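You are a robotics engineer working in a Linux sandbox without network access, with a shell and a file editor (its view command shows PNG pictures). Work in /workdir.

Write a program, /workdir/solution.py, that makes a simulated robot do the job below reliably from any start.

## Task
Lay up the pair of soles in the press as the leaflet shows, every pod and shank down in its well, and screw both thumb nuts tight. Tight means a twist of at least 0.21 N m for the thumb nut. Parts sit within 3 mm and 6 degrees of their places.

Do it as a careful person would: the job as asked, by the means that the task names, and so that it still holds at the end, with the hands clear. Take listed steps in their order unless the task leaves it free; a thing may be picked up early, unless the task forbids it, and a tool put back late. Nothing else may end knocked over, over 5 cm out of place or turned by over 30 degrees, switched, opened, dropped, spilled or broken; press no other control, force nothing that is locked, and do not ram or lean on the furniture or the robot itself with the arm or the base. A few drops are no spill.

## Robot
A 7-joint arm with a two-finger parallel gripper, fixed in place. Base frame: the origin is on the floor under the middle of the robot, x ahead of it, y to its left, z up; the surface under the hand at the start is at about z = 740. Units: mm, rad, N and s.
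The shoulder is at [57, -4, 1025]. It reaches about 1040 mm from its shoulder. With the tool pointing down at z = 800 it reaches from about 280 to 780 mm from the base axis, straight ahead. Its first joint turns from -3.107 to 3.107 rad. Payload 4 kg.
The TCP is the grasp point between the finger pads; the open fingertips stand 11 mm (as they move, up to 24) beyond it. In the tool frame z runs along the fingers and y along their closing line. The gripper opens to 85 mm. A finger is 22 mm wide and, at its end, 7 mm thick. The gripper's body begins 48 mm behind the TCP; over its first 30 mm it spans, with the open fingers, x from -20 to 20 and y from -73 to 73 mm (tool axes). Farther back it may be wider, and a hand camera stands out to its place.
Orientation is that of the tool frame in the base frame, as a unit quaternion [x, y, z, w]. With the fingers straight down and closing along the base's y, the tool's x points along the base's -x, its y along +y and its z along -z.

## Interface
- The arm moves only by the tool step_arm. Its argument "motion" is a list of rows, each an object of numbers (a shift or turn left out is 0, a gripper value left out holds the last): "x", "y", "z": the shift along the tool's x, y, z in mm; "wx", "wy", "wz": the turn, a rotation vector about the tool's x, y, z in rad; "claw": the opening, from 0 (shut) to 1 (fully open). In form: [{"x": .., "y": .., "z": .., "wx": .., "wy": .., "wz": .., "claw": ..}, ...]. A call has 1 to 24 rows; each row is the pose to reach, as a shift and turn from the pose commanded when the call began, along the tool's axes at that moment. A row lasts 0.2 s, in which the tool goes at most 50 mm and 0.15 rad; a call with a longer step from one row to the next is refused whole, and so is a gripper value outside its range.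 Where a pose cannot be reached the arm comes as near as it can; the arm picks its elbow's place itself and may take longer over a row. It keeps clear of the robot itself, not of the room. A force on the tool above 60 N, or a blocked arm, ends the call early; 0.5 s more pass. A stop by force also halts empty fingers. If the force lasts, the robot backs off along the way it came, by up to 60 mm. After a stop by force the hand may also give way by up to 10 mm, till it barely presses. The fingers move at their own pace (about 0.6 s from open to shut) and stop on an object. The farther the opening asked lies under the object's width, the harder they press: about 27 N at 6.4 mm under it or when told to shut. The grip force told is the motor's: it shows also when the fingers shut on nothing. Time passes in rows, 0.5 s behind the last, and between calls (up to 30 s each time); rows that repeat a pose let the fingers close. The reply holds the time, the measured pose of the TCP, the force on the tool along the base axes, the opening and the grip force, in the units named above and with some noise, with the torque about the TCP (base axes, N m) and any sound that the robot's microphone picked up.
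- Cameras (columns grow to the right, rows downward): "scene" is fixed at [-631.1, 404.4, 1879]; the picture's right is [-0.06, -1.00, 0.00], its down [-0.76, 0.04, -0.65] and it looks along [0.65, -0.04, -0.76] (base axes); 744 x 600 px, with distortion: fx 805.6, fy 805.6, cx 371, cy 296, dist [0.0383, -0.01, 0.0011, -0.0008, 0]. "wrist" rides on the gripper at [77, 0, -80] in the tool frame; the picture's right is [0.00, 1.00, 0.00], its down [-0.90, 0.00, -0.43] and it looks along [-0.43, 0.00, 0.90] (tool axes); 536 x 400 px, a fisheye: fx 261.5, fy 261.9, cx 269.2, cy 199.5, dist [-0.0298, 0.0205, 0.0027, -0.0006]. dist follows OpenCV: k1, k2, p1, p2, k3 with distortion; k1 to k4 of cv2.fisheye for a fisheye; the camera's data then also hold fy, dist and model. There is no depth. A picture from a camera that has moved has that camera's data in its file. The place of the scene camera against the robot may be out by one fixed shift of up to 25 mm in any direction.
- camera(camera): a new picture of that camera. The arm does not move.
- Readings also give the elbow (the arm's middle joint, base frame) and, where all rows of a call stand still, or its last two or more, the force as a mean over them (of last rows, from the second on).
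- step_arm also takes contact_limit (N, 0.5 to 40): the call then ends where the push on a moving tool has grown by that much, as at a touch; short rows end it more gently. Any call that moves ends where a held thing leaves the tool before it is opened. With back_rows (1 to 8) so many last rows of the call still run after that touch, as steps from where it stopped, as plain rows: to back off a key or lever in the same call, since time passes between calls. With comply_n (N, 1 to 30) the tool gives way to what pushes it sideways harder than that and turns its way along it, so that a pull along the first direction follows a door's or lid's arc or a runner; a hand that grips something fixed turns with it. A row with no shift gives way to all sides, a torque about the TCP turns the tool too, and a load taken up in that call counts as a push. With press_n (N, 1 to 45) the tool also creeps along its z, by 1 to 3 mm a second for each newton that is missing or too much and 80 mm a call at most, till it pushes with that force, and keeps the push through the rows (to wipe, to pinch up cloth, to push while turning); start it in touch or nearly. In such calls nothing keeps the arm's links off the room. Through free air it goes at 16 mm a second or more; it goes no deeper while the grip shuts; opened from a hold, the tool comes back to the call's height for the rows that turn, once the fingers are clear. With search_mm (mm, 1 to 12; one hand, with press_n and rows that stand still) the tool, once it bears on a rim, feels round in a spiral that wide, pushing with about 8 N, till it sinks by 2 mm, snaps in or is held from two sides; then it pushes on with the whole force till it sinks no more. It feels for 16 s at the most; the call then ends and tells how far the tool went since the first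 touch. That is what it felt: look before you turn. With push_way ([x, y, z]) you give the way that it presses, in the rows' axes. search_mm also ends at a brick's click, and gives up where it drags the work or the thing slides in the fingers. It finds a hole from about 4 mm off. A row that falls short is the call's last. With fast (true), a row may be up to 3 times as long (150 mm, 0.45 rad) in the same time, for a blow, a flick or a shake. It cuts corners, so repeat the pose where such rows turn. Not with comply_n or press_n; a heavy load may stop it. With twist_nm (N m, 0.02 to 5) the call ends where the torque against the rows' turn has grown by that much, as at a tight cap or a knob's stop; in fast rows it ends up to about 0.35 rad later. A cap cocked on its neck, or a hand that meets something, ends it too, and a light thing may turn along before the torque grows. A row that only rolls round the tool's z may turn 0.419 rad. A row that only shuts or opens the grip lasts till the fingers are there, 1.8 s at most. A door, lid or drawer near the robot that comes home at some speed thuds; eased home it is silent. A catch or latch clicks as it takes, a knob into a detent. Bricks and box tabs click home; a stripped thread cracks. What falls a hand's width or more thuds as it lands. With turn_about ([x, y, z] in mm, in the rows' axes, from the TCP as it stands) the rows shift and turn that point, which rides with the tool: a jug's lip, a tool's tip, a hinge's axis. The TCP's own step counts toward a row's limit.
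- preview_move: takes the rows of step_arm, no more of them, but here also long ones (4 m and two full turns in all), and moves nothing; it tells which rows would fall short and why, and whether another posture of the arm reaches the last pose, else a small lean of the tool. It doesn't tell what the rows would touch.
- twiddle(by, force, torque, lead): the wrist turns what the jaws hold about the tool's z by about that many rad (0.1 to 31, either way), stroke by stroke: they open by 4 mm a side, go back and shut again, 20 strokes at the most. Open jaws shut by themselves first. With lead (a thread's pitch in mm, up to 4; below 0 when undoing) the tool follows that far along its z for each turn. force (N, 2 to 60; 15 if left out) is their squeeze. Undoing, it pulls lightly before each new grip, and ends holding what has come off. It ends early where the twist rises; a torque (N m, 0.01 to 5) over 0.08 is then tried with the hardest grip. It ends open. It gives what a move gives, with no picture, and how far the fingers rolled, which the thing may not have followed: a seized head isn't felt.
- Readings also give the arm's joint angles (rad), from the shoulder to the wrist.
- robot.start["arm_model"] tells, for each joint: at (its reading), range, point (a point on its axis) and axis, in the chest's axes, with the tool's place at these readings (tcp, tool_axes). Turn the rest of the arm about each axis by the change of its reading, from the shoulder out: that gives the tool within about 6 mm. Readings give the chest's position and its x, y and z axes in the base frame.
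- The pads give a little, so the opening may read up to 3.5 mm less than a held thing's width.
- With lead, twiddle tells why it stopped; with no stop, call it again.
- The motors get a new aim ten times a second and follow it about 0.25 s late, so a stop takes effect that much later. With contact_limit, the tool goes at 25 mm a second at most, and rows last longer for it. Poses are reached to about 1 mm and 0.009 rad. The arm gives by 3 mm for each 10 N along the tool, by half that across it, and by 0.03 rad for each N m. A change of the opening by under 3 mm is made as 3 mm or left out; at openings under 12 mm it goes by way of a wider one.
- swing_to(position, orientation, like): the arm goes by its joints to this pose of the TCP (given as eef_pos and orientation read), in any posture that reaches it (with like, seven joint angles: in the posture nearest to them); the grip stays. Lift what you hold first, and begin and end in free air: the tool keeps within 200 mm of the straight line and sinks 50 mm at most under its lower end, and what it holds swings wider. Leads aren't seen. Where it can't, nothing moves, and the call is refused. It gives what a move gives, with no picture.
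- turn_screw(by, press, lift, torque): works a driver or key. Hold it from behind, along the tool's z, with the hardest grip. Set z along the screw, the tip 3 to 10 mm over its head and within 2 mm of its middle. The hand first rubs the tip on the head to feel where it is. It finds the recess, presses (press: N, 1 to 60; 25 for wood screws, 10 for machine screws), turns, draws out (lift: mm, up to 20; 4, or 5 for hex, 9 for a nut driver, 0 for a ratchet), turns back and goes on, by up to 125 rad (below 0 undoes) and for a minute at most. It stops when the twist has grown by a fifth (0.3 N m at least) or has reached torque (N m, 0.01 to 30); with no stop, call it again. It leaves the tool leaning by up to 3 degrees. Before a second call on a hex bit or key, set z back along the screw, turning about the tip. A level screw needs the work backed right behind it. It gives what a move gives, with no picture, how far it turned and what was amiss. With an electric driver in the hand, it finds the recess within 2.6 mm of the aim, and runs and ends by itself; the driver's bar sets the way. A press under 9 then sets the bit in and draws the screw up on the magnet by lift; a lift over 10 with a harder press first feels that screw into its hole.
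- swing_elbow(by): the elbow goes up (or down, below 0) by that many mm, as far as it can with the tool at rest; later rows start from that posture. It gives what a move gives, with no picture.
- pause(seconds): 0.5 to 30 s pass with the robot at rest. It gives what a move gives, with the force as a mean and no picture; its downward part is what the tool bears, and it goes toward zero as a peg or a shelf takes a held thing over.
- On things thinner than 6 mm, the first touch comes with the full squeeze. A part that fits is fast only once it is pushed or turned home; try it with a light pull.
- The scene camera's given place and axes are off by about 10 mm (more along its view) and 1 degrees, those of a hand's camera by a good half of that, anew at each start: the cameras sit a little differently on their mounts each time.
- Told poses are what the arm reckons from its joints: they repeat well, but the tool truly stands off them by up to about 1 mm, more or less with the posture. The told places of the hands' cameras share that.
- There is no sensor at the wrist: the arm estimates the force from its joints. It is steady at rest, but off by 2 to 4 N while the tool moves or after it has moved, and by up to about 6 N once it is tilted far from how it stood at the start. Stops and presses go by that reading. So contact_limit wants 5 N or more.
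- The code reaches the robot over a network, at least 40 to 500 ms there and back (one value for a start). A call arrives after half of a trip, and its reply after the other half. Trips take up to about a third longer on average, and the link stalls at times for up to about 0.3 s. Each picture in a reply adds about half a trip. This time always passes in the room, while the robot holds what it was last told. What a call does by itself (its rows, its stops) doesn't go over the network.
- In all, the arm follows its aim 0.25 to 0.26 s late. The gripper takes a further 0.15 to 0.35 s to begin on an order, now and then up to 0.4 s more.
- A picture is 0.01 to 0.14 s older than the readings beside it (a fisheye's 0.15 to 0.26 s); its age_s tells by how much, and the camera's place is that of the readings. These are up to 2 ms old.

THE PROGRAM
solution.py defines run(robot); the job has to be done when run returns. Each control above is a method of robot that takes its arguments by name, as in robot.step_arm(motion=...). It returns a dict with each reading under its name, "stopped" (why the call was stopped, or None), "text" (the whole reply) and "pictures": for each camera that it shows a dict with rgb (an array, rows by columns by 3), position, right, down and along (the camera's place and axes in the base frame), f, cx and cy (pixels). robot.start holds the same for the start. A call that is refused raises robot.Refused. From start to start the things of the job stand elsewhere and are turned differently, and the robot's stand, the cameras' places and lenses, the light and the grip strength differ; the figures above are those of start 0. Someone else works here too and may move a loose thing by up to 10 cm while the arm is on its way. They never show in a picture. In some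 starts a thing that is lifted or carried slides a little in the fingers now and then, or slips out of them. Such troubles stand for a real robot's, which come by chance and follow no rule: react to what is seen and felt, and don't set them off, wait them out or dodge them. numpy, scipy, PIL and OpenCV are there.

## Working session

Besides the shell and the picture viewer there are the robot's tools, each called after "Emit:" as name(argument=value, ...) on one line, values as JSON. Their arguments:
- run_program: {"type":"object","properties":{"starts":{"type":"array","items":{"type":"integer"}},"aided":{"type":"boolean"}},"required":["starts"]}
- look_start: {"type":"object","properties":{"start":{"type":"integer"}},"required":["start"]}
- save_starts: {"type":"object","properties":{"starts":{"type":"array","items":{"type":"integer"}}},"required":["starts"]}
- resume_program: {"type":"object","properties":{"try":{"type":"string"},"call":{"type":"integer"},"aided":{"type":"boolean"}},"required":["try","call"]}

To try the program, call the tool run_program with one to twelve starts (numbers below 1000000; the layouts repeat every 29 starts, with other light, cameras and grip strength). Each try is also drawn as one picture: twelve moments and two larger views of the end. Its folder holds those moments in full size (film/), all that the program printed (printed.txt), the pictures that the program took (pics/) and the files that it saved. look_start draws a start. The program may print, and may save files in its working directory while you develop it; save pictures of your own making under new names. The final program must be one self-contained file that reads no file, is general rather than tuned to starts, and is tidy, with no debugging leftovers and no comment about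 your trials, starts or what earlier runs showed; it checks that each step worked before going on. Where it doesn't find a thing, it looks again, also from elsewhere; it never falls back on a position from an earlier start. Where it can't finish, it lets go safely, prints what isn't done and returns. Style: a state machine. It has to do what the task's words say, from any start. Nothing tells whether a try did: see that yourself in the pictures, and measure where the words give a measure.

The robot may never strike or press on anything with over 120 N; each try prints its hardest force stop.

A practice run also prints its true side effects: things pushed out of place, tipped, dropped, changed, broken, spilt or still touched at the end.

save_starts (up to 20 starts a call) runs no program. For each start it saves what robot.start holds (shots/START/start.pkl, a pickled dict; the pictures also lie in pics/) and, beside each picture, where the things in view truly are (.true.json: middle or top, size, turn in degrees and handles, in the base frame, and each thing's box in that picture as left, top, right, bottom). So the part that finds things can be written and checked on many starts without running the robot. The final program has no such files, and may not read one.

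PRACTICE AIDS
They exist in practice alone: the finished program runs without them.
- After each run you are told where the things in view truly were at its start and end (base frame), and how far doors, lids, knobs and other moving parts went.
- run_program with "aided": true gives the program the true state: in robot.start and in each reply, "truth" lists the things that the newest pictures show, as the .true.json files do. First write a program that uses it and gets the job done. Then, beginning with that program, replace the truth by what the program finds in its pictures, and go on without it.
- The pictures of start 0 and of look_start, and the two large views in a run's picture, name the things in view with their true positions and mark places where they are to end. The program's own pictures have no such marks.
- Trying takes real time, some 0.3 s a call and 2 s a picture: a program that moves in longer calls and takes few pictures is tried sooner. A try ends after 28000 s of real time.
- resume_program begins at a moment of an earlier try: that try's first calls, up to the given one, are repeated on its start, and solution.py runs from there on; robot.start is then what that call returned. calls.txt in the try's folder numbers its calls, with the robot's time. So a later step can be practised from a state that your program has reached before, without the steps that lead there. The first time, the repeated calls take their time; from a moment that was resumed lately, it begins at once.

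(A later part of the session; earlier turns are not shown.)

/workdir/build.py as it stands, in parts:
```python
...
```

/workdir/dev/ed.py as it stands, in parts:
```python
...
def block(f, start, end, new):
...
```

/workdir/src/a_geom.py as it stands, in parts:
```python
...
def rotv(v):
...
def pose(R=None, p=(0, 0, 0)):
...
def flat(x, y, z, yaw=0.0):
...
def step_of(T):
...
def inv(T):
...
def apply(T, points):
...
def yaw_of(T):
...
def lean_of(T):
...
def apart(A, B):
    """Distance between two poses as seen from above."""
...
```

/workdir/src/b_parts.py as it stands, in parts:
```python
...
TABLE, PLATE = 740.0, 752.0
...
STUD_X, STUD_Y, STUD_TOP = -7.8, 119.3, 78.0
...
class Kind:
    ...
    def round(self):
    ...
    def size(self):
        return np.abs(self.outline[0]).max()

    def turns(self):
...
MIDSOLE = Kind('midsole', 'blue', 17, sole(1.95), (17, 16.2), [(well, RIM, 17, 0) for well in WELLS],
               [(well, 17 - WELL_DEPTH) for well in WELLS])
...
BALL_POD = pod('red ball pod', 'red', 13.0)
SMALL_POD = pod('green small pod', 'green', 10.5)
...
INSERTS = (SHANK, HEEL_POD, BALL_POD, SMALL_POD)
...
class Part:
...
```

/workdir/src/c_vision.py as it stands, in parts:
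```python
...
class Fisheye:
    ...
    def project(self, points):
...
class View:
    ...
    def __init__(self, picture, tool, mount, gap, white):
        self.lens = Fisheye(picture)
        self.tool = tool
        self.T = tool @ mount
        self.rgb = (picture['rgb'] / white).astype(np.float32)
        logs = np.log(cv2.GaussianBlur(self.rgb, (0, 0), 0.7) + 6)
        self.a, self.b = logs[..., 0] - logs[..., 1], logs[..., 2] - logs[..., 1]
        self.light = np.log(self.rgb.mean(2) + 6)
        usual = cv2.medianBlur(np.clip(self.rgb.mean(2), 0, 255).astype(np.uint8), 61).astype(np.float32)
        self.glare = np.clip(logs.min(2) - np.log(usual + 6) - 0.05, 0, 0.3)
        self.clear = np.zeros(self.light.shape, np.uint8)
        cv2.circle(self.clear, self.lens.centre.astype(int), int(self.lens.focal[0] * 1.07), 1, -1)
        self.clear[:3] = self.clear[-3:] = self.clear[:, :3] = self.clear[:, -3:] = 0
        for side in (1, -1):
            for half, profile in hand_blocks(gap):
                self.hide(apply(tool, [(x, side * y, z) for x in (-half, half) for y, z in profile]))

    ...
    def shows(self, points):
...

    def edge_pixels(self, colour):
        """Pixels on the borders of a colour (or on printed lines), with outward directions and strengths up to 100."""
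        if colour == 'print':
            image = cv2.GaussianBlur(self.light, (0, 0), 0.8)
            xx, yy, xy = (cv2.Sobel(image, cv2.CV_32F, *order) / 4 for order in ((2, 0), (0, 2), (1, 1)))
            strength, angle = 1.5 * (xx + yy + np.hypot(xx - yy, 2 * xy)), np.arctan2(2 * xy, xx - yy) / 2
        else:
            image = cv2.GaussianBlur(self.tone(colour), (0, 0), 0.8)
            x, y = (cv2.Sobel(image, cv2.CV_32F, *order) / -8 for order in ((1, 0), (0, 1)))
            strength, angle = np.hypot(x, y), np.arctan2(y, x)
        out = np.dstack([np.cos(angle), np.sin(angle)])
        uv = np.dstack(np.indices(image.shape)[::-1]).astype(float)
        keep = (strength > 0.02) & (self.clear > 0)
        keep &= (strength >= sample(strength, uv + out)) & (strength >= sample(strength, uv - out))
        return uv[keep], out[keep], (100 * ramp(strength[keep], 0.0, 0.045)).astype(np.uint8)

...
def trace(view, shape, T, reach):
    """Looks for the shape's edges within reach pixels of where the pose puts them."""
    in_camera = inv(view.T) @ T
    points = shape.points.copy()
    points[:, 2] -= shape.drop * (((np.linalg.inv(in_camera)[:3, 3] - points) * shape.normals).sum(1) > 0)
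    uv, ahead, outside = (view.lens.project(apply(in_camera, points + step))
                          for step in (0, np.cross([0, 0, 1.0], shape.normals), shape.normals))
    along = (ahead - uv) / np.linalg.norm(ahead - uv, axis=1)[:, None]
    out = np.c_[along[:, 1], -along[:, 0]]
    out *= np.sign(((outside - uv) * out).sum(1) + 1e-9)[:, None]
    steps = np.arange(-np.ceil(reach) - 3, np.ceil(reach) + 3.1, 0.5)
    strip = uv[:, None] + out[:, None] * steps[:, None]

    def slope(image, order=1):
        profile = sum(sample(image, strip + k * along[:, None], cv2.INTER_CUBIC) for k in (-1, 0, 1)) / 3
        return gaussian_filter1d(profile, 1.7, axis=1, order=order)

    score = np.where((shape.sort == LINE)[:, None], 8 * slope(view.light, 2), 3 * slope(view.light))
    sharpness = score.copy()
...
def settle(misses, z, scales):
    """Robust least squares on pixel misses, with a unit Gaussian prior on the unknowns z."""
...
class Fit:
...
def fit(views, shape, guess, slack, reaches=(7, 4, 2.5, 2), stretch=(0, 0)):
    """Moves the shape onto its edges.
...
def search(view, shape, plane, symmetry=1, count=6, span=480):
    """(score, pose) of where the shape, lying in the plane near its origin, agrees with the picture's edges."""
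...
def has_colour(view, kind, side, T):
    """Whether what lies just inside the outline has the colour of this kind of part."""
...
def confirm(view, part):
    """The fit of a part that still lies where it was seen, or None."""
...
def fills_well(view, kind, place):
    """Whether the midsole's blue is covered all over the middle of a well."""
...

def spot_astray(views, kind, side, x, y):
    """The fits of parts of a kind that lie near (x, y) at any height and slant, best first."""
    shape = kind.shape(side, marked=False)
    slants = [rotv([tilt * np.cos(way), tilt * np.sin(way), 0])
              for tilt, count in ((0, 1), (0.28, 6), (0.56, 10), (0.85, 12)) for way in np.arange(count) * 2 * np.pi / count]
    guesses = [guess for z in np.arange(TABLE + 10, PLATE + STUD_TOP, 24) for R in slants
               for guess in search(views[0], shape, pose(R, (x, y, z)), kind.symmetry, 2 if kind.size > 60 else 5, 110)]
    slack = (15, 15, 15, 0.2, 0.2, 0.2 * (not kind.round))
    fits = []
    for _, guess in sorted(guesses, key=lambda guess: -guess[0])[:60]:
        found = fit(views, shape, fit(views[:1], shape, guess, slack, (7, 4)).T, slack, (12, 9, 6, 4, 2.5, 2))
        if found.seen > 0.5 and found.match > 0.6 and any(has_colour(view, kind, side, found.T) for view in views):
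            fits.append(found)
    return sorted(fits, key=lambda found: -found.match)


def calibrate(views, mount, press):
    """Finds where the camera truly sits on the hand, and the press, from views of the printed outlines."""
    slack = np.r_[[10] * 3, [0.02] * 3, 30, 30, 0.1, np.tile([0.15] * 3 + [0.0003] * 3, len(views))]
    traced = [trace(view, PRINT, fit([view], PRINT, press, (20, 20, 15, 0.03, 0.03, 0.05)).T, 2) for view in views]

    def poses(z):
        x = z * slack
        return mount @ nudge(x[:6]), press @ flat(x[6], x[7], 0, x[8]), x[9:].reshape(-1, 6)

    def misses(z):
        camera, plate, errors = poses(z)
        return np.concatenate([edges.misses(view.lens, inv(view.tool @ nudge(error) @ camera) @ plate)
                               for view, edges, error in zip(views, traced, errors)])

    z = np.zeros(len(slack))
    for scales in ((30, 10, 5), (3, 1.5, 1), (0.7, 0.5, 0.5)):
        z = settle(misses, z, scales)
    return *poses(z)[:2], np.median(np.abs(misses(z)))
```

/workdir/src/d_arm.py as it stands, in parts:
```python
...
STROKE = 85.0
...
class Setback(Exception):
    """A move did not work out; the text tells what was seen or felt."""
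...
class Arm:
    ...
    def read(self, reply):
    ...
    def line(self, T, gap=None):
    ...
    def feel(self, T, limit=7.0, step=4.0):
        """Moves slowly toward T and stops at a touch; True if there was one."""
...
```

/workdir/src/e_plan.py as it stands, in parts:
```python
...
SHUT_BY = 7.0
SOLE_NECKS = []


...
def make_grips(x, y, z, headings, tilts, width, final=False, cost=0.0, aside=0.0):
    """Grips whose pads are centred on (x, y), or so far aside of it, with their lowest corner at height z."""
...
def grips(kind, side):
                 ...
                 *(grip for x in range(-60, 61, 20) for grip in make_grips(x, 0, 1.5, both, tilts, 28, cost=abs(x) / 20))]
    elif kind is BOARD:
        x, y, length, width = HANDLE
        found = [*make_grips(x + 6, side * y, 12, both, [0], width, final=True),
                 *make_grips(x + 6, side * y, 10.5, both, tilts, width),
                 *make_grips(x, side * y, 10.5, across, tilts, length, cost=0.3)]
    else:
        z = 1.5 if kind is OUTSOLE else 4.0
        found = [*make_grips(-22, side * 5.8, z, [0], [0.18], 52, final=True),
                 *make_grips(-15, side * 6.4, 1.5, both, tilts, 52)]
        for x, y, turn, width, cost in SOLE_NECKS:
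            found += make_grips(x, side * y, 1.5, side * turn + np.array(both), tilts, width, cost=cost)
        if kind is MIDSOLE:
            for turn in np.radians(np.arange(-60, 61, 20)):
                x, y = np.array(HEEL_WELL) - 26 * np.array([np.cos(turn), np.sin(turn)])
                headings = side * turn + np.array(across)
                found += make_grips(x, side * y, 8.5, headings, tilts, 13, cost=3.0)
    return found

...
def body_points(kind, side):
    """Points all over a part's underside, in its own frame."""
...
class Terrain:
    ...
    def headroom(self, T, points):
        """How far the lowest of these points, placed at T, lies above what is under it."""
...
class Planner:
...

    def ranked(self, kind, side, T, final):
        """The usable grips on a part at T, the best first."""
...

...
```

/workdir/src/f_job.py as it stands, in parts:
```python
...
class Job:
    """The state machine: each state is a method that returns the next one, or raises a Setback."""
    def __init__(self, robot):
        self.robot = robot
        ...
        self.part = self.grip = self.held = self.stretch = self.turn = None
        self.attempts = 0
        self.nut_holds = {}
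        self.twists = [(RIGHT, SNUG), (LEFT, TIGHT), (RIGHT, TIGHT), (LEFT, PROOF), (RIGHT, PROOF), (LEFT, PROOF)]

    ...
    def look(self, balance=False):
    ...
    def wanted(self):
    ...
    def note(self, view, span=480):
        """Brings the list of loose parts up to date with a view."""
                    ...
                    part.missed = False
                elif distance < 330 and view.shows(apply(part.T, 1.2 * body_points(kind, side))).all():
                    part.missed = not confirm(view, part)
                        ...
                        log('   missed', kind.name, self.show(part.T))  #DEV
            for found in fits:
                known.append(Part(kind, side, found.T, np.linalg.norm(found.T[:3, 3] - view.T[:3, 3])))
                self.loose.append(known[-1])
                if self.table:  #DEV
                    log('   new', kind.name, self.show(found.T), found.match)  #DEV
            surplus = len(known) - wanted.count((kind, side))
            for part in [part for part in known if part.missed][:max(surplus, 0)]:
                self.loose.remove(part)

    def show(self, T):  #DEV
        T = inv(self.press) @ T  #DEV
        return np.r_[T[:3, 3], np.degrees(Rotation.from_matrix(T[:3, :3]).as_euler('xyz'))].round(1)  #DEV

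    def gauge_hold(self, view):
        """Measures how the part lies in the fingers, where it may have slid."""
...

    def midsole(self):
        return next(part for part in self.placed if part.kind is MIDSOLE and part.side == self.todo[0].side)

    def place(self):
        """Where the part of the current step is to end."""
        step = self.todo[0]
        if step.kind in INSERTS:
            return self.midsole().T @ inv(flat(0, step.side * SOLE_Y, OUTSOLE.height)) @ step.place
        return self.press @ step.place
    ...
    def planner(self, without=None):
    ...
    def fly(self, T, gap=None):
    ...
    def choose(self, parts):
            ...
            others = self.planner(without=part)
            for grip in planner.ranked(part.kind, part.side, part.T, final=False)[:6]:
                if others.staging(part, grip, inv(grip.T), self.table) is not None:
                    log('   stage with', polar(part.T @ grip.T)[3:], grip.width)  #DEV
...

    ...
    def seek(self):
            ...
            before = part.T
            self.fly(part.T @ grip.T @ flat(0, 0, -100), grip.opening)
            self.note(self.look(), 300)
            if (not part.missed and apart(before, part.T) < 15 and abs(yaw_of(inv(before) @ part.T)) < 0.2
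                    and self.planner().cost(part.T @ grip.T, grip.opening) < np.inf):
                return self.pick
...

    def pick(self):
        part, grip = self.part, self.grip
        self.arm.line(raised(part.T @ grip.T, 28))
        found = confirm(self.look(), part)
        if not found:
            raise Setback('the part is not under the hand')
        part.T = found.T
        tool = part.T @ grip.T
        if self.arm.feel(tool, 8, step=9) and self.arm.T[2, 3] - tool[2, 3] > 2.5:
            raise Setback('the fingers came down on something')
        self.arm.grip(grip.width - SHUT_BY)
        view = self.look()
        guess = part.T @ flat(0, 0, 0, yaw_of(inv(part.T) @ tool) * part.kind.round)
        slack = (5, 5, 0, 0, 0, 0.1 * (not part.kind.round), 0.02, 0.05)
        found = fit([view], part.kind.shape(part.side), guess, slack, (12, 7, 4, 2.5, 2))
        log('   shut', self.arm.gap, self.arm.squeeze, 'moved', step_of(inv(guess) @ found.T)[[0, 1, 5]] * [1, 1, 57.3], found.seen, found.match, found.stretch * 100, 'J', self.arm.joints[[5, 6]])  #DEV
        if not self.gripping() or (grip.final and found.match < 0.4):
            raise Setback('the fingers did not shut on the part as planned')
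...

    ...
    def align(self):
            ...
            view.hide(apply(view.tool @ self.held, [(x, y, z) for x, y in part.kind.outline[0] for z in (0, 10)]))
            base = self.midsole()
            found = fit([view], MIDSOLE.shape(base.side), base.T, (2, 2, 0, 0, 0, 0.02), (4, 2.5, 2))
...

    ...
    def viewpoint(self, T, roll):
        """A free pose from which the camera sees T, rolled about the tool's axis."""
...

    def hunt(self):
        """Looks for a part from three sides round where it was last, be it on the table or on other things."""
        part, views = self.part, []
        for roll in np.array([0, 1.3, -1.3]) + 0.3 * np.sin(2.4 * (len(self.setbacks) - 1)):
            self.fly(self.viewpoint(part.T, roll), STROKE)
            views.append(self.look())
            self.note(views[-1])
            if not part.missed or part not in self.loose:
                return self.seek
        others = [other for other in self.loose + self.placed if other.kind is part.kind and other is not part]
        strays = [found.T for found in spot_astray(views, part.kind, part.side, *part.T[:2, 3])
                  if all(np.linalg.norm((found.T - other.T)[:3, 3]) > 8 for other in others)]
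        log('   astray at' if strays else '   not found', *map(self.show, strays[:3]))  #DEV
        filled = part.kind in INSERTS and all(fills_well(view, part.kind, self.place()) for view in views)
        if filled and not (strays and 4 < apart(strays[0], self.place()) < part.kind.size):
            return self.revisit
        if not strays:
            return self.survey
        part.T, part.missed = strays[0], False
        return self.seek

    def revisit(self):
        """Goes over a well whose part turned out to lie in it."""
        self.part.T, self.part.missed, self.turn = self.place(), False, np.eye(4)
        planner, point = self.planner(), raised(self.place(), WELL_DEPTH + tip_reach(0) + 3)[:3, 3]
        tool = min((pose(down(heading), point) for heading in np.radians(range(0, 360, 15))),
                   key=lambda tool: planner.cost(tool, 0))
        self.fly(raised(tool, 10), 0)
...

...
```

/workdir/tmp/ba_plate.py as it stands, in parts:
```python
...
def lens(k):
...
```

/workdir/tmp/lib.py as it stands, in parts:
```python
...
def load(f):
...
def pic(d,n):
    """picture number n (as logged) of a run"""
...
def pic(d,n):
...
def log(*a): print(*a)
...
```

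```bash
cd /workdir; python - <<'E'
from dev.ed import *
sub('src/e_plan.py',"SOLE_NECKS = []\n","""SOLE_GRIPS = [(-15, 6.4, 0, 52, 0), (-28, 5.3, 0.1, 54, 0.6), (-6, 6.8, 0, 56, 0.6), (-45, 3.5, 0.1, 59, 2),
              (54, -0.6, -0.28, 75, 2), (-69, 1.3, 0.05, 61, 2.5)]
""","in SOLE_NECKS:","in SOLE_GRIPS:",
"""        found = [*make_grips(-22, side * 5.8, z, [0], [0.18], 52, final=True),
                 *make_grips(-15, side * 6.4, 1.5, both, tilts, 52)]
""","""        found = [*make_grips(-22, side * 5.8, z, [0], [0.18], 52, final=True)]
""")

# silhouettes from either side of a part
sub('src/c_vision.py',"""    points = shape.points.copy()
    points[:, 2] -= shape.drop * (((np.linalg.inv(in_camera)[:3, 3] - points) * shape.normals).sum(1) > 0)
    uv, ahead, outside = (view.lens.project(apply(in_camera, points + step))
                          for step in (0, np.cross([0, 0, 1.0], shape.normals), shape.normals))
""","""    points = shape.points.copy()
    sight = np.linalg.inv(in_camera)[:3, 3] - points
    lower = ((sight * shape.normals).sum(1) > 0) == (sight[:, 2] > -shape.drop / 2)
    points[:, 2] -= shape.drop * lower
    outward = shape.normals + np.outer((shape.drop > 0) * (0.5 - lower), [0, 0, 1.0])
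    uv, ahead, outside = (view.lens.project(apply(in_camera, points + step))
                          for step in (0, np.cross([0, 0, 1.0], shape.normals), outward))
""",
"""    def edge_pixels(self, colour):
""","""    def edge_pixels(self, colour):
        if colour not in self.borders:
            self.borders[colour] = self.find_edge_pixels(colour)
        return self.borders[colour]

    def find_edge_pixels(self, colour):
""",
"""        self.tool = tool
""","""        self.tool = tool
        self.borders = {}
""")
F='src/f_job.py'
block(F,"            for found in fits:\n                known.append","    def show(","""            for found in fits:
                lost = [part for part in known if part.missed] if len(known) >= wanted.count((kind, side)) else []
                part = min(lost, key=lambda part: apart(part.T, found.T)) if lost else Part(kind, side, found.T)
                part.T, part.range, part.missed = found.T, np.linalg.norm(found.T[:3, 3] - view.T[:3, 3]), False
                if not lost:
                    known.append(part)
                    self.loose.append(part)
                if self.table:  #DEV
                    log('   new', kind.name, self.show(found.T), found.match, len(lost))  #DEV
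            surplus = len(known) - wanted.count((kind, side))
            for part in [part for part in known if part.missed][:max(surplus, 0)]:
                self.loose.remove(part)

""")
sub(F,"                elif distance < 330 and view.shows(","                elif distance < 330 and not part.astray and view.shows(",
"""    def midsole(self):
        return next(part for part in self.placed if part.kind is MIDSOLE and part.side == self.todo[0].side)

    def place(self):
        \"\"\"Where the part of the current step is to end.\"\"\"
        step = self.todo[0]
        if step.kind in INSERTS:
            return self.midsole().T @""","""    def midsole(self, side):
        return next(part for part in self.placed if part.kind is MIDSOLE and part.side == side)

    def place(self, step=None):
        \"\"\"Where the part of a step is to end; of the current one if none is named.\"\"\"
        step = step or self.todo[0]
        if step.kind in INSERTS:
            return self.midsole(step.side).T @""",
"base = self.midsole()","base = self.midsole(self.todo[0].side)",
"""            for grip in planner.ranked(part.kind, part.side, part.T, final=False)[:6]:
""","""            for grip in (others if part.astray else planner).ranked(part.kind, part.side, part.T, final=False)[:6]:
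""",
"""            self.fly(part.T @ grip.T @ flat(0, 0, -100), grip.opening)
""","""            self.fly(part.T @ grip.T @ flat(0, 0, -100), grip.opening)
            if part.astray:
                return self.pick
""")
block(F,"    def pick(self):","        self.arm.grip(grip.width - SHUT_BY)","""    def pick(self):
        part, grip = self.part, self.grip
        tool = part.T @ grip.T
        upward = np.array([0, 0, 1.0]) - tool[2, 1] * tool[:3, 1]
        self.arm.line(flat(*28 * upward) @ tool)
        view = self.look()
        if part.astray:
            part.T = refit([*self.views, view], part.kind, part.side, part.T).T
        found = confirm(view, part)
        log('   confirm', self.show(part.T), found and (self.show(found.T), found.match))  #DEV
        if not found:
            raise Setback('the part is not under the hand')
        part.T = found.T
        tool = part.T @ grip.T
        if self.arm.feel(tool, 8, step=9) and self.arm.T[2, 3] - tool[2, 3] > 2.5:
            raise Setback('the fingers came down on something')
""")
block(F,"    def hunt(self):","    def revisit(self):",'''    def hunt(self):
        """Looks for a part from three sides round where it was last, be it on the table or on other things."""
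        part, self.views = self.part, []
        for roll in np.array([0, 1.3, -1.3]) + 0.3 * np.sin(2.4 * (len(self.setbacks) - 1)):
            self.fly(self.viewpoint(part.T, roll), STROKE)
            self.views.append(self.look())
            self.note(self.views[-1])
            if part not in self.loose or (not part.missed and self.planner(without=part).lies_free(part)):
                return self.seek
        others = [other for other in self.loose + self.placed if other.kind is part.kind and other is not part]
        strays = [found for found in spot_astray(self.views, part.kind, part.side, part.T)
                  if all(np.linalg.norm((found.T - other.T)[:3, 3]) > 8 for other in others)]
        log('   astray at' if strays else '   not found', *[(self.show(f.T).tolist(), round(f.match, 2).item()) for f in strays[:2]])  #DEV
        for step in [step for step in self.todo if step.kind is part.kind and step.kind in INSERTS]:
            place = self.place(step)
            sunk = strays and np.linalg.norm((strays[0].T - place)[:3, 3]) < 8.5
            if sunk or (not strays and all(fills_well(view, part.kind, place) for view in self.views)):
                self.todo.remove(step)
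                self.todo.insert(0, step)
                return self.revisit
        part.missed = not strays
        if not strays:
            return self.survey
        part.T = strays[0].T
        return self.seek

''')
sub(F,"        self.attempts = 0\n        self.nut","        self.attempts, self.views = 0, []\n        self.nut")
sub('src/e_plan.py',"    def ranked(self,",'''    def lies_free(self, part):
        """Whether the part lies on the table with nothing under it."""
        return not part.astray and self.tight.headroom(part.T, 0.9 * body_points(part.kind, part.side)) > -0.5

    def ranked(self,''')
block('src/c_vision.py',"def spot_astray(","def calibrate(",'''def refit(views, kind, side, guess, reaches=(4, 2.5, 2)):
    """The fit of a part at any height and slant; it counts as level, or as on the table, where that fits as well."""
    shape, spin = kind.shape(side, marked=False), 0.2 * (not kind.round)
    best = fit(views, shape, guess, (15, 15, 15, 0.2, 0.2, spin), reaches)
    x, y, z = apply(best.T, [0, 0, kind.height / 2]) - [0, 0, kind.height / 2]
    if lean_of(best.T) * kind.size < 4:
        level = flat(x, y, TABLE if z < TABLE + 3 else z, yaw_of(best.T))
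        found = fit(views, shape, level, (15, 15, 15 * (z >= TABLE + 3), 0, 0, spin), (2.5, 2))
        best = found if found.match > best.match - 0.06 else best
    return best


def spot_astray(views, kind, side, near):
    """The fits of parts of a kind that lie near a pose at any height and slant, best first."""
    shape = kind.shape(side, marked=False)
    rings = [(0, 1), (0.28, 6), (0.56, 10), (0.85, 12)] + [(1.2, 12), (np.pi / 2, 12)] * (kind.size < 60)
    slants = [rotv([tilt * np.cos(way), tilt * np.sin(way), 0])
              for tilt, count in rings for way in np.arange(count) * 2 * np.pi / count]
    guesses = [guess for z in np.arange(TABLE + 10, PLATE + STUD_TOP, 24) for R in slants
               for guess in search(views[0], shape, pose(R, (*near[:2, 3], z)), kind.symmetry, 2 if kind.size > 60 else 5, 110)]
    slack = (15, 15, 15, 0.2, 0.2, 0.2 * (not kind.round))
    fits = []
    for guess in [near] + [guess for _, guess in sorted(guesses, key=lambda guess: -guess[0])[:60]]:
        found = refit(views, kind, side, fit(views[:1], shape, guess, slack, (7, 4)).T, (12, 9, 6, 4, 2.5, 2))
        if found.seen > 0.5 and found.match > 0.6 and any(has_colour(view, kind, side, found.T) for view in views):
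            fits.append(found)
    return sorted(fits, key=lambda found: -found.match)


''')
E
cat > dev/drop.py <<'E'

# ---- practice only: let go of each carried part once, somewhere on its way
DROP_KINDS = None
_carry, _dropped, _rng = Job.carry, set(), []
def carry(self):
    if not _rng: _rng.append(np.random.default_rng(int(self.press[0, 3] * 1000) + SEED))
    key = len(self.placed)
    if key in _dropped or (DROP_KINDS and self.part.kind not in DROP_KINDS): return _carry(self)
    _dropped.add(key)
    arm = self.arm
    def follow(poses, gap=None):
        del arm.follow
        k = int(len(poses) * _rng[0].uniform(0.25, 0.97))
        if k > 4: arm.follow(poses[:k - 4])
        rows = poses[max(k - 4, 0):k + 1]
        out = [dict(zip(('x', 'y', 'z', 'wx', 'wy', 'wz'), step_of(inv(arm.aim) @ T).tolist())) for T in rows]
        out[1]['claw'] = min((self.grip.width + 14) / STROKE, 1)
        arm.settle(arm.robot.step_arm(motion=out))
        raise Setback('DROP %d/%d' % (k, len(poses)))
    arm.follow = follow
    return _carry(self)
Job.carry = carry
SEED = 0
PATIENCE = 5
STOP = 17
E
python build.py extra=dev/drop.py; cat > tmp/t_a.py <<'E'
exec(open('/workdir/tmp/lib.py').read())
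d='runs/022_start13'; c=np.load(d+'/calib.npz'); vs=[pic(d,n) for n in (89,90,91)]
t=time.time(); F=spot_astray(vs,SMALL_POD,1,c['press']@flat(43,-72,-12)); print(time.time()-t)
for f in F[:6]: T=inv(c['press'])@f.T; print(T[:3,3].round(1),np.degrees(lean_of(T)).round(),f.match)
d='runs/022_start8'; c=np.load(d+'/calib.npz'); vs=[pic(d,n) for n in (35,36,37)]
t=time.time(); F=spot_astray(vs,MIDSOLE,1,c['press']@flat(58,135,-12)); print(time.time()-t)
for f in F[:30:3]: T=inv(c['press'])@f.T; print(T[:3,3].round(1),np.degrees(lean_of(T)).round(),f.match)
E
python tmp/t_a.py
```

```text
Traceback (most recent call last):
  File "/workdir/tmp/t_a.py", line 3, in <module>
    t=time.time(); F=spot_astray(vs,SMALL_POD,1,c['press']@flat(43,-72,-12)); print(time.time()-t)
                     ~~~~~~~~~~~^^^^^^^^^^^^^^^^^^^^^^^^^^^^^^^^^^^^^^^^^^^^
  File "/workdir/src/c_vision.py", line 361, in spot_astray
    rings = [(0, 1), (0.28, 6), (0.56, 10), (0.85, 12)] + [(1.2, 12), (np.pi / 2, 12)] * (kind.size < 60)
                                                          ~~~~~~~~~~~~~~~~~~~~~~~~~~~~~^~~~~~~~~~~~~~~~~~
TypeError: can't multiply sequence by non-int of type 'numpy.bool'
```

```bash
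cd /workdir; python - <<'E'
from dev.ed import *
sub('src/b_parts.py',"        return np.abs(self.outline[0]).max()\n","        return float(np.abs(self.outline[0]).max())\n")
E
python build.py extra=dev/drop.py; cat >> tmp/t_a.py <<'E'
d='runs/025_start25'; vs=[pic(d,n) for n in (1,2)]
t=time.time(); F=spot_astray(vs,BALL_POD,1,flat(300,560,740)); print(time.time()-t)
for f in F[:6]: print(apply(f.T,[0,0,5]).round(1),np.degrees(lean_of(f.T)).round(),f.match)
E
python tmp/t_a.py
```

```text
4.7661731243133545
[ 41.5 -71.   20.9] 38.0 0.8425925925925926
[ 41.6 -70.9  21. ] 39.0 0.8425925925925926
[ 41.4 -71.   20.9] 39.0 0.8333333333333334
[ 40.7 -71.2  20.9] 40.0 0.8333333333333334
[ 40.5 -71.2  21. ] 41.0 0.8333333333333334
[ 40.6 -71.3  20.9] 40.0 0.8240740740740741
8.632240295410156
[-37.5 196.2  -6.9] 4.0 0.9970845481049563
[-37.5 196.2  -6.9] 5.0 0.9970845481049563
[-37.5 196.2  -6.9] 5.0 0.9970845481049563
[-37.5 196.2  -6.9] 4.0 0.9941690962099126
[-37.5 196.2  -6.9] 4.0 0.9941690962099126
[-37.5 196.2  -6.9] 4.0 0.9941690962099126
[-37.5 196.2  -6.9] 4.0 0.9941690962099126
[-37.5 196.2  -6.9] 4.0 0.9941690962099126
[-37.5 196.2  -6.9] 4.0 0.9941690962099126
[-0.4 55.5  6.8] 0.0 0.7142857142857143
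3.9957401752471924
[309.8 594.9 752.7] 90.0 1.0
[309.8 594.9 752.7] 90.0 1.0
[309.8 594.9 752.7] 90.0 1.0
[309.8 594.9 752.7] 90.0 1.0
[309.8 594.9 752.7] 90.0 1.0
[309.8 594.9 752.7] 90.0 1.0
```

```bash
cd /workdir; sed -i 's/> 3000:/> 5400:/' dev/tail.py; python build.py extra=dev/drop.py
```

```text
(no output)
```

Emit:
run_program(starts=[1,4,7,9,10,11,12,14,15,16,18,19], aided=true)

```text
start 1: the simulator could not run this start; take another

start 4: the simulator could not run this start; take another

start 7: the simulator could not run this start; take another

start 9: the simulator could not run this start; take another

start 10: the simulator could not run this start; take another

start 11: the simulator could not run this start; take another

start 12: the simulator could not run this start; take another

start 14: the program did not end by itself; ended at 218 s after 107 calls; force stops 0; side effects: none; picture: runs/027_start14/film.png
truly, at the start (base frame, mm): left outsole middle [621.0, 246.0, 744.0], turned -90.0 degrees; left midsole middle [714.0, -269.0, 748.0], turned -88.0 degrees; left press board middle [708.0, 560.0, 752.0], turned -86.0 degrees; yellow heel pod middle [481.0, 463.0, 745.0], turned 104.0 degrees; red ball pod middle [463.0, 519.0, 745.0], turned -60.0 degrees; green small pod middle [465.0, 363.0, 745.0], turned 16.0 degrees; green small pod middle [422.0, 282.0, 745.0], turned -95.0 degrees; white arch shank middle [551.0, 461.0, 745.0], turned -61.0 degrees; right outsole middle [682.0, -168.0, 744.0], turned -88.0 degrees; right midsole middle [644.0, 376.0, 748.0], turned -91.0 degrees; right press board middle [765.0, -458.0, 752.0], turned 65.0 degrees; yellow heel pod middle [493.0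, -104.0, 745.0], turned 98.0 degrees; red ball pod middle [423.0, -141.0, 745.0], turned -8.0 degrees; green small pod middle [522.0, -225.0, 745.0], turned 36.0 degrees; green small pod middle [458.0, -420.0, 745.0], turned 23.0 degrees; white arch shank middle [459.0, -218.0, 745.0], turned -127.0 degrees
truly, at the end (base frame, mm): left outsole middle [655.0, 101.0, 756.0], turned -90.0 degrees; left midsole middle [503.0, -53.0, 760.0], turned -112.0 degrees; left press board middle [708.0, 560.0, 752.0], turned -86.0 degrees; yellow heel pod middle [481.0, 463.0, 745.0], turned 104.0 degrees; red ball pod middle [463.0, 519.0, 745.0], turned -60.0 degrees; green small pod middle [465.0, 363.0, 745.0], turned 16.0 degrees; green small pod middle [422.0, 282.0, 745.0], turned -95.0 degrees; white arch shank middle [551.0, 461.0, 745.0], turned -61.0 degrees; right outsole middle [654.0, -9.0, 756.0], turned -90.0 degrees; right midsole middle [644.0, 376.0, 748.0], turned -91.0 degrees; right press board middle [765.0, -458.0, 752.0], turned 65.0 degrees; yellow heel pod middle [493.0, -100.0, 745.0], turned 99.0 degrees; red ball pod middle [414.0, -138.0, 745.0], turned -4.0 degrees; green small pod middle [522.0, -225.0, 745.0], turned 36.0 degrees; green small pod middle [458.0, -420.0, 745.0], turned 23.0 degrees; white arch shank middle [459.0, -218.0, 745.0], turned -127.0 degrees

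start 15: the program did not end by itself; ended at 331 s after 121 calls; force stops 0; side effects: none; picture: runs/027_start15/film.png
truly, at the start (base frame, mm): left outsole middle [235.0, 513.0, 744.0], turned -38.0 degrees; left midsole middle [623.0, 166.0, 748.0], turned -45.0 degrees; left press board middle [46.0, 738.0, 752.0], turned -134.0 degrees; yellow heel pod middle [22.0, 645.0, 745.0], turned -35.0 degrees; red ball pod middle [133.0, 387.0, 745.0], turned -151.0 degrees; green small pod middle [-52.0, 611.0, 745.0], turned 63.0 degrees; green small pod middle [-89.0, 579.0, 745.0], turned -110.0 degrees; white arch shank middle [15.0, 437.0, 745.0], turned 41.0 degrees; right outsole middle [567.0, 253.0, 744.0], turned -42.0 degrees; right midsole middle [116.0, 552.0, 748.0], turned -45.0 degrees; right press board middle [779.0, 62.0, 752.0], turned 22.0 degrees; yellow heel pod middle [402.0, 109.0, 745.0], turned 89.0 degrees; red ball pod middle [256.0, 333.0, 745.0], turned -128.0 degrees; green small pod middle [416.0, 185.0, 745.0], turned 10.0 degrees; green small pod middle [580.0, -100.0, 745.0], turned -158.0 degrees; white arch shank middle [569.0, -7.0, 745.0], turned 162.0 degrees
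truly, at the end (base frame, mm): left outsole middle [356.0, 427.0, 756.0], turned -45.0 degrees; left midsole middle [623.0, 166.0, 748.0], turned -45.0 degrees; left press board middle [46.0, 738.0, 752.0], turned -134.0 degrees; yellow heel pod middle [22.0, 645.0, 745.0], turned -35.0 degrees; red ball pod middle [133.0, 387.0, 745.0], turned -151.0 degrees; green small pod middle [-52.0, 611.0, 745.0], turned 63.0 degrees; green small pod middle [-89.0, 579.0, 745.0], turned -110.0 degrees; white arch shank middle [15.0, 437.0, 745.0], turned 41.0 degrees; right outsole middle [550.0, 251.0, 744.0], turned -57.0 degrees; right midsole middle [116.0, 552.0, 748.0], turned -45.0 degrees; right press board middle [779.0, 62.0, 752.0], turned 22.0 degrees; yellow heel pod middle [401.0, 110.0, 745.0], turned 89.0 degrees; red ball pod middle [256.0, 333.0, 745.0], turned -128.0 degrees; green small pod middle [418.0, 182.0, 745.0], turned 8.0 degrees; green small pod middle [580.0, -100.0, 745.0], turned -158.0 degrees; white arch shank middle [569.0, -7.0, 745.0], turned 162.0 degrees

start 16: the program did not end by itself; ended at 537 s after 154 calls; force stops 0; side effects: none; picture: runs/027_start16/film.png
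truly, at the start (base frame, mm): left outsole middle [610.0, 201.0, 744.0], turned -88.0 degrees; left midsole middle [605.0, -323.0, 748.0], turned -92.0 degrees; left press board middle [673.0, 469.0, 752.0], turned -61.0 degrees; yellow heel pod middle [513.0, 298.0, 745.0], turned 5.0 degrees; red ball pod middle [488.0, 532.0, 745.0], turned 49.0 degrees; green small pod middle [460.0, 410.0, 745.0], turned 171.0 degrees; green small pod middle [436.0, 347.0, 745.0], turned -142.0 degrees; white arch shank middle [426.0, 285.0, 745.0], turned -30.0 degrees; right outsole middle [605.0, -214.0, 744.0], turned -94.0 degrees; right midsole middle [771.0, 305.0, 748.0], turned 86.0 degrees; right press board middle [746.0, -483.0, 752.0], turned -123.0 degrees; yellow heel pod middle [450.0, -283.0, 745.0], turned 71.0 degrees; red ball pod middle [464.0, -434.0, 745.0], turned -64.0 degrees; green small pod middle [414.0, -177.0, 745.0], turned 92.0 degrees; green small pod middle [371.0, -292.0, 745.0], turned -127.0 degrees; white arch shank middle [505.0, -501.0, 745.0], turned -179.0 degrees
truly, at the end (base frame, mm): left outsole middle [604.0, 50.0, 756.0], turned -90.0 degrees; left midsole middle [604.0, 50.0, 768.0], turned -90.0 degrees; left press board middle [673.0, 469.0, 752.0], turned -61.0 degrees; yellow heel pod middle [513.0, 298.0, 745.0], turned 5.0 degrees; red ball pod middle [488.0, 532.0, 745.0], turned 49.0 degrees; green small pod middle [460.0, 410.0, 745.0], turned 171.0 degrees; green small pod middle [436.0, 347.0, 745.0], turned -142.0 degrees; white arch shank middle [426.0, 285.0, 745.0], turned -30.0 degrees; right outsole middle [604.0, -60.0, 756.0], turned -90.0 degrees; right midsole middle [771.0, 305.0, 748.0], turned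 86.0 degrees; right press board middle [746.0, -483.0, 752.0], turned -123.0 degrees; yellow heel pod middle [450.0, -283.0, 745.0], turned 71.0 degrees; red ball pod middle [464.0, -434.0, 745.0], turned -64.0 degrees; green small pod middle [409.0, -185.0, 745.0], turned 96.0 degrees; green small pod middle [371.0, -292.0, 745.0], turned -127.0 degrees; white arch shank middle [505.0, -501.0, 745.0], turned -179.0 degrees

start 18: the program ran to its end; ended at 163 s after 72 calls; force stops 0; side effects: none; picture: runs/027_start18/film.png
truly, at the start (base frame, mm): left outsole middle [587.0, 356.0, 744.0], turned -84.0 degrees; left midsole middle [595.0, -180.0, 748.0], turned -93.0 degrees; left press board middle [560.0, 572.0, 752.0], turned -89.0 degrees; yellow heel pod middle [570.0, 716.0, 745.0], turned -139.0 degrees; red ball pod middle [328.0, 601.0, 745.0], turned -107.0 degrees; green small pod middle [492.0, 652.0, 745.0], turned -47.0 degrees; green small pod middle [429.0, 657.0, 745.0], turned 46.0 degrees; white arch shank middle [375.0, 531.0, 745.0], turned -110.0 degrees; right outsole middle [587.0, -56.0, 744.0], turned -101.0 degrees; right midsole middle [575.0, 476.0, 748.0], turned -90.0 degrees; right press board middle [560.0, -282.0, 752.0], turned -91.0 degrees; yellow heel pod middle [410.0, -314.0, 745.0], turned 142.0 degrees; red ball pod middle [587.0, -401.0, 745.0], turned 123.0 degrees; green small pod middle [416.0, 15.0, 745.0], turned -102.0 degrees; green small pod middle [436.0, -396.0, 745.0], turned 104.0 degrees; white arch shank middle [371.0, -99.0, 745.0], turned 48.0 degrees
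truly, at the end (base frame, mm): left outsole middle [458.0, 346.0, 752.0], turned -80.0 degrees; left midsole middle [595.0, -180.0, 748.0], turned -93.0 degrees; left press board middle [560.0, 572.0, 752.0], turned -89.0 degrees; yellow heel pod middle [570.0, 716.0, 745.0], turned -139.0 degrees; red ball pod middle [328.0, 601.0, 745.0], turned -107.0 degrees; green small pod middle [492.0, 652.0, 745.0], turned -47.0 degrees; green small pod middle [429.0, 657.0, 745.0], turned 46.0 degrees; white arch shank middle [375.0, 531.0, 745.0], turned -110.0 degrees; right outsole middle [587.0, -56.0, 744.0], turned -101.0 degrees; right midsole middle [575.0, 476.0, 748.0], turned -90.0 degrees; right press board middle [560.0, -282.0, 752.0], turned -91.0 degrees; yellow heel pod middle [410.0, -314.0, 745.0], turned 142.0 degrees; red ball pod middle [587.0, -401.0, 745.0], turned 123.0 degrees; green small pod middle [416.0, 15.0, 745.0], turned -102.0 degrees; green small pod middle [436.0, -396.0, 745.0], turned 104.0 degrees; white arch shank middle [371.0, -99.0, 745.0], turned 48.0 degrees
Stopped, as the part is not to be seen. Not done: outsole (left), outsole (right), midsole (left), midsole (right), shank (left), shank (right), yellow heel pod (left), yellow heel pod (right), red ball pod (left), red ball pod (right), green small pod (left), green small pod (right), green small pod (left), green small pod (right), press board (left), press board (right), bar, thumb nut (left), thumb nut (right), tightening the nuts.

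start 19: the program ran to its end; ended at 2135 s after 716 calls; force stops 0; side effects: none; picture: runs/027_start19/film.png
truly, at the start (base frame, mm): left outsole middle [560.0, 257.0, 744.0], turned -89.0 degrees; left midsole middle [560.0, -274.0, 748.0], turned -91.0 degrees; left press board middle [699.0, 539.0, 752.0], turned 123.0 degrees; yellow heel pod middle [346.0, 282.0, 745.0], turned -84.0 degrees; red ball pod middle [453.0, 545.0, 745.0], turned -55.0 degrees; green small pod middle [422.0, 214.0, 745.0], turned -111.0 degrees; green small pod middle [403.0, 284.0, 745.0], turned -145.0 degrees; white arch shank middle [397.0, 439.0, 745.0], turned 0.0 degrees; right outsole middle [547.0, -165.0, 744.0], turned -97.0 degrees; right midsole middle [557.0, 384.0, 748.0], turned -88.0 degrees; right press board middle [510.0, -453.0, 752.0], turned 47.0 degrees; yellow heel pod middle [339.0, -184.0, 745.0], turned -83.0 degrees; red ball pod middle [350.0, -273.0, 745.0], turned -165.0 degrees; green small pod middle [336.0, -377.0, 745.0], turned 140.0 degrees; green small pod middle [416.0, -279.0, 745.0], turned 127.0 degrees; white arch shank middle [404.0, -193.0, 745.0], turned -6.0 degrees
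truly, at the end (base frame, mm): left outsole middle [554.0, 100.0, 756.0], turned -90.0 degrees; left midsole middle [553.0, 100.0, 768.0], turned -90.0 degrees; left press board middle [699.0, 539.0, 752.0], turned 123.0 degrees; yellow heel pod middle [480.0, 102.0, 772.0], turned -177.0 degrees; red ball pod middle [602.0, 6.0, 772.0], turned -90.0 degrees; green small pod middle [442.0, 127.0, 757.0], turned 145.0 degrees; green small pod middle [596.0, 119.0, 772.0], turned 124.0 degrees; white arch shank middle [540.0, -15.0, 772.0], turned 91.0 degrees; right outsole middle [554.0, -9.0, 756.0], turned -90.0 degrees; right midsole middle [553.0, -9.0, 768.0], turned -90.0 degrees; right press board middle [510.0, -453.0, 752.0], turned 47.0 degrees; yellow heel pod middle [479.0, -10.0, 772.0], turned 11.0 degrees; red ball pod middle [601.0, 84.0, 772.0], turned -95.0 degrees; green small pod middle [636.0, 93.0, 772.0], turned -126.0 degrees; green small pod middle [596.0, -28.0, 772.0], turned -146.0 degrees; white arch shank middle [540.0, 106.0, 772.0], turned 90.0 degrees
Stopped, as the part is not to be seen. Not done: green small pod (right), press board (left), press board (right), bar, thumb nut (left), thumb nut (right), tightening the nuts.
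```

```bash
cd /workdir; ls runs | grep 027; for s in 14 15 16; do echo "## $s"; tail -5 runs/027_start$s/printed.txt | cut -c1-200; ls runs/027_start$s | tr '\n' ' '; tail -4 runs/027_start$s/log.txt | cut -c1-160; tail -2 runs/027_start$s/calls.txt; done; free -m; df -h /workdir | tail -1; du -sh runs
```

```text
027_start1
027_start10
027_start11
027_start12
027_start14
027_start15
027_start16
027_start18
027_start19
027_start4
027_start7
027_start9
## 14
calib.npz calls.txt film film.png log.txt pics printed.txt solution.py  38    shut 53.7 21.2 moved [-0.68  0.02 -2.97] 0.84 1. [ 0.02 -0.67] J [1.   0.03]
 38    goal cost 0.04 0.
 38 !! setback in carry DROP 21/30
 38    lost at [-134.6  -15.6   47.5   -0.2    0.     0.1] 66.
106 216.2 s step_arm
107 218.4 s step_arm
## 15
calib.npz calls.txt film film.png log.txt pics printed.txt solution.py  41    shut 52.4 38.6 moved [-0.63 -1.41 -0.06] 0.78 0.77 [ 0.93 -3.26] J [ 0.47 -0.35]
 41    set down at [  12.6 -206.9  -12.     0.     0.   -12.1]
 42    in hand [-0.22 -0.04 -0.19] [-0.02 -0.19  0.06] 0.78 0.94
 42 == outsole (right) [  12.6 -206.9  -12.     0.     0.   -12.1] r 550.09
120 328.5 s step_arm
121 330.9 s camera
## 16
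calib.npz calls.txt film film.png log.txt pics printed.txt solution.py  52    goal cost 0.02 0.
 53    in hand [-0.02 -0.02  0.01] [-0.05 -0.   -0.04] 0.89 0.99
 53    seat -0.04 [ 0.47  0.27 -0.04  0.09  0.05 -0.11] [-2.9 -0.1  3.1]
 54    lies [ 0.52  0.19  0.   -0.31] 1. 0.88
153 536.4 s step_arm
154 536.8 s camera
               total        used        free      shared  buff/cache   available
Mem:            3984         308        3560          13         342        3675
Swap:              0           0           0
/dev/vda        252G  6.4G   75G   8% /
4.9G	runs
```

```bash
cd /workdir; ls -la runs/027*/snaps.pkl; dmesg 2>/dev/null | grep -i -c "oom\|killed"; for s in 1 4 7 9 10 11 12 14 15 16 18 19; do echo "## $s $(wc -l < runs/027_start$s/log.txt)"; grep -h "!!\|astray\|not found" runs/027_start$s/log.txt | sed 's/setback in//; s/  */ /g' | cut -c1-110 | head -60 | tr '\n' ';' | cut -c1-1800; echo; done
```

```text
-rw-r--r-- 1 agent agent  222585072 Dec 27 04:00 runs/027_start18/snaps.pkl
-rw-r--r-- 1 agent agent 3547424735 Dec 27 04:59 runs/027_start19/snaps.pkl
0
## 1 195
 15 !! carry DROP 8/22; 24 !! carry DROP 16/23; 27 astray at ([-146.3, -109.3, 10.1, 17.7, -9.2, -12.9], 0.92) ([-146.3, -109.3, 10.1, 17.7, -9.2, -12.9], 0.; 38 !! carry DROP 20/28; 41 astray at ([-160.3, -85.8, 0.4, 5.7, -5.2, -24.3], 0.9) ([-160.3, -85.8, 0.4, 5.7, -5.2, -24.3], 0.9); 52 !! carry DROP 22/27; 55 astray at ([-136.6, -17.1, 15.2, -0.8, -15.4, 14.3], 0.8) ([-136.6, -17.1, 15.1, -0.7, -15.4, 14.3], 0.8); 66 !! carry DROP 10/26; 75 !! carry DROP 6/26; 84 !! carry DROP 13/21; 93 !! carry DROP 9/26;102 !! carry DROP 26/31;105 astray at ([83.3, 62.0, 26.4, 16.9, -14.6, -45.8], 0.93) ([83.6, 62.4, 26.7, 22.5, -14.0, -47.3], 0.91);106 !! pick the fingers came down on something;106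 !! recover the arm fell short;106 !! recover the arm fell short;

## 4 57
 15 !! carry DROP 9/20; 24 !! carry DROP 14/22; 27 astray at ([-150.2, -153.8, 0.5, 0.0, 0.0, 0.1], 0.92) ([-150.2, -153.8, 0.4, 0.0, 0.0, 0.1], 0.92); 38 !! carry DROP 13/31; 41 astray at ([-103.7, -310.3, -5.5, -1.0, 3.7, -6.8], 0.92) ([-103.7, -310.3, -5.5, -1.0, 3.7, -6.8], 0.92);

## 7 116
 15 !! carry DROP 13/22; 24 !! carry DROP 11/23; 27 astray at ([-57.1, -208.4, -11.1, -10.5, 1.5, -1.4], 0.73) ([-57.1, -208.4, -11.2, -10.1, 1.5, -1.4], 0.73; 27 !! seek the hand cannot get at it; 30 astray at ([-56.7, -208.1, -10.8, -5.8, 2.4, -1.6], 0.66) ([-56.7, -208.1, -10.8, -6.2, 2.3, -1.5], 0.66); 41 !! carry DROP 17/29; 44 astray at ([-153.8, -175.9, -4.0, -25.6, 2.2, -15.5], 0.79) ([-153.8, -175.9, -3.5, -26.9, 2.3, -15.6], 0.; 45 !! pick the part is not under the hand; 54 !! carry DROP 15/28; 67 !! carry DROP 21/25; 77 !! seek the hand cannot get at it;

## 9 9
 14 !! pick the part is not under the hand; 15 !! seek the hand cannot get at it; 16 !! seek the hand cannot get at it;

## 10 52
 17 !! carry DROP 7/23; 20 !! pick the part is not under the hand; 29 !! carry DROP 16/22; 32 astray at ([-143.9, -97.1, 12.1, 19.4, -10.3, -10.2], 0.87) ([-143.9, -97.1, 12.1, 19.4, -10.3, -10.2], 0.; 43 !! carry DROP 21/29;

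## 11 38
 15 !! carry DROP 18/22; 18 astray at ([-104.1, 63.3, 32.5, 0.0, 0.0, 1.8], 0.91) ([-104.1, 63.3, 32.5, 0.0, 0.0, 1.8], 0.91); 29 !! carry DROP 20/23; 32 astray at ([-95.8, -58.7, 29.7, -18.1, 13.8, -2.3], 0.89) ([-95.8, -58.7, 29.7, -18.1, 13.8, -2.3], 0.89);

## 12 33
 15 !! carry DROP 8/22; 19 !! carry stopped in row 17: the held thing left the tool; the commanded pose is now the measured one; 22 astray at ([-156.5, 100.7, -3.2, 0.0, 0.0, 34.4], 0.92) ([-156.5, 100.7, -3.2, 0.0, 0.0, 34.4], 0.92); 23 !! pick the part is not under the hand;

## 14 50
 15 !! carry DROP 7/21; 24 !! carry DROP 13/23; 27 astray at ([-139.7, -185.8, -8.3, -0.1, 2.8, 2.7], 0.92) ([-139.7, -185.8, -8.3, -0.1, 2.8, 2.7], 0.92); 38 !! carry DROP 21/30;

## 15 57
 14 !! pick the part is not under the hand; 22 !! carry DROP 14/21; 25 astray at ([-148.0, 130.3, -2.3, 0.0, 0.0, 12.2], 0.93) ([-148.0, 130.3, -2.3, 0.0, 0.0, 12.2], 0.93); 36 !! carry DROP 16/24; 39 astray at ([-149.4, -155.1, -2.8, 2.9, -0.5, -12.2], 0.91) ([-149.3, -155.1, -2.9, 2.7, -0.4, -12.2], 0.91;

## 16 80
 15 !! carry DROP 11/22; 18 astray at ([-121.7, 188.7, -4.0, -1.5, 5.4, 3.4], 0.98) ([-121.7, 188.7, -4.0, -1.5, 5.4, 3.4], 0.98); 29 !! carry DROP 12/22; 32 astray at ([-132.3, -191.7, -7.1, 2.3, 3.2, -1.4], 0.99) ([-132.3, -191.7, -7.1, 2.2, 3.2, -1.4], 0.99); 43 !! carry DROP 21/28; 46 astray at ([-160.0, -40.4, 17.4, -25.3, -11.7, -3.2], 0.85) ([-160.0, -40.4, 17.3, -25.3, -11.8, -3.2], 0.;

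## 18 29
 15 !! carry DROP 12/23; 19 !! seek the part is not to be seen; 23 !! seek the part is not to be seen; 25 !! seek the part is not to be seen; 28 !! seek the part is not to be seen;

## 19 313
 15 !! carry DROP 13/22; 18 astray at ([-136.7, 181.6, -2.2, -1.9, 5.9, 4.1], 0.96) ([-136.7, 181.6, -2.2, -1.9, 5.8, 4.0], 0.96); 28 !! pick the part is not under the hand; 32 !! carry DROP 7/21; 41 !! carry DROP 17/28; 44 astray at ([-150.7, -139.0, -3.3, 15.5, 0.1, -11.6], 0.91) ([-150.7, -139.0, -3.2, 15.6, 0.1, -11.6], 0.91; 55 !! carry DROP 12/29; 64 !! carry DROP 25/29; 67 astray at ([-96.3, 13.3, -1.1, 0.0, 0.0, -10.5], 0.89) ([-96.3, 13.3, -1.1, 0.0, 0.0, 169.4], 0.89); 78 !! carry DROP 15/29; 81 astray at ([-156.0, 180.3, 0.8, -45.6, -0.6, 89.7], 0.8) ([-156.0, 180.3, 0.8, -45.5, -0.3, 89.8], 0.8); 92 !! carry DROP 10/29; 95 astray at ([-146.4, 208.8, -11.4, -20.0, -5.7, 2.5], 0.92) ([-146.1, 209.9, -12.3, -5.5, -14.2, -0.8], 0.9;106 !! carry DROP 21/40;109 astray at ([-142.8, -146.3, -11.6, 11.5, 26.4, 4.5], 0.95) ([-140.2, -148.0, -11.6, -15.8, -7.7, -0.3], 0.;111 !! pick the fingers did not shut on the part as planned;114 astray at ([-142.3, -140.1, -11.1, -15.0, -2.3, -0.4], 0.98) ([-142.3, -140.2, -10.7, -16.8, -1.2, 0.2], 0;116 !! pick the fingers did not shut on the part as planned;119 astray at ([-140.9, -143.3, -12.0, 0.0, 0.0, -0.0], 0.97) ([-140.9, -143.4, -12.0, 0.0, 0.0, 0.2], 0.96);127 !! carry DROP 21/33;136 !! carry DROP 29/32;139 astray at ([46.4, -40.5, 20.0, -22.5, 1.6, -0.6], 1.0) ([46.5, -40.6, 20.1, -23.8, 1.3, -0.9], 1.0);143 !! carry DROP 26/36;146 not found;167 !! carry DROP 13/32;176 !! carry DROP 23/28;179 astray at ([63.7, -125.8, 1.5, -3.0, 37.8, 0.1], 1.0) ([63.3, -126.1, 1.7, -5.7, 42.6, 2.1], 1.0);187 !! seek the part is not to be seen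;190 not found;203 !! seek the part is not to be seen;206 not found;219 !! seek the part is not to be seen;222 not found;235 !! seek the part is not to be seen;238 not found;251 !! seek the part is
```

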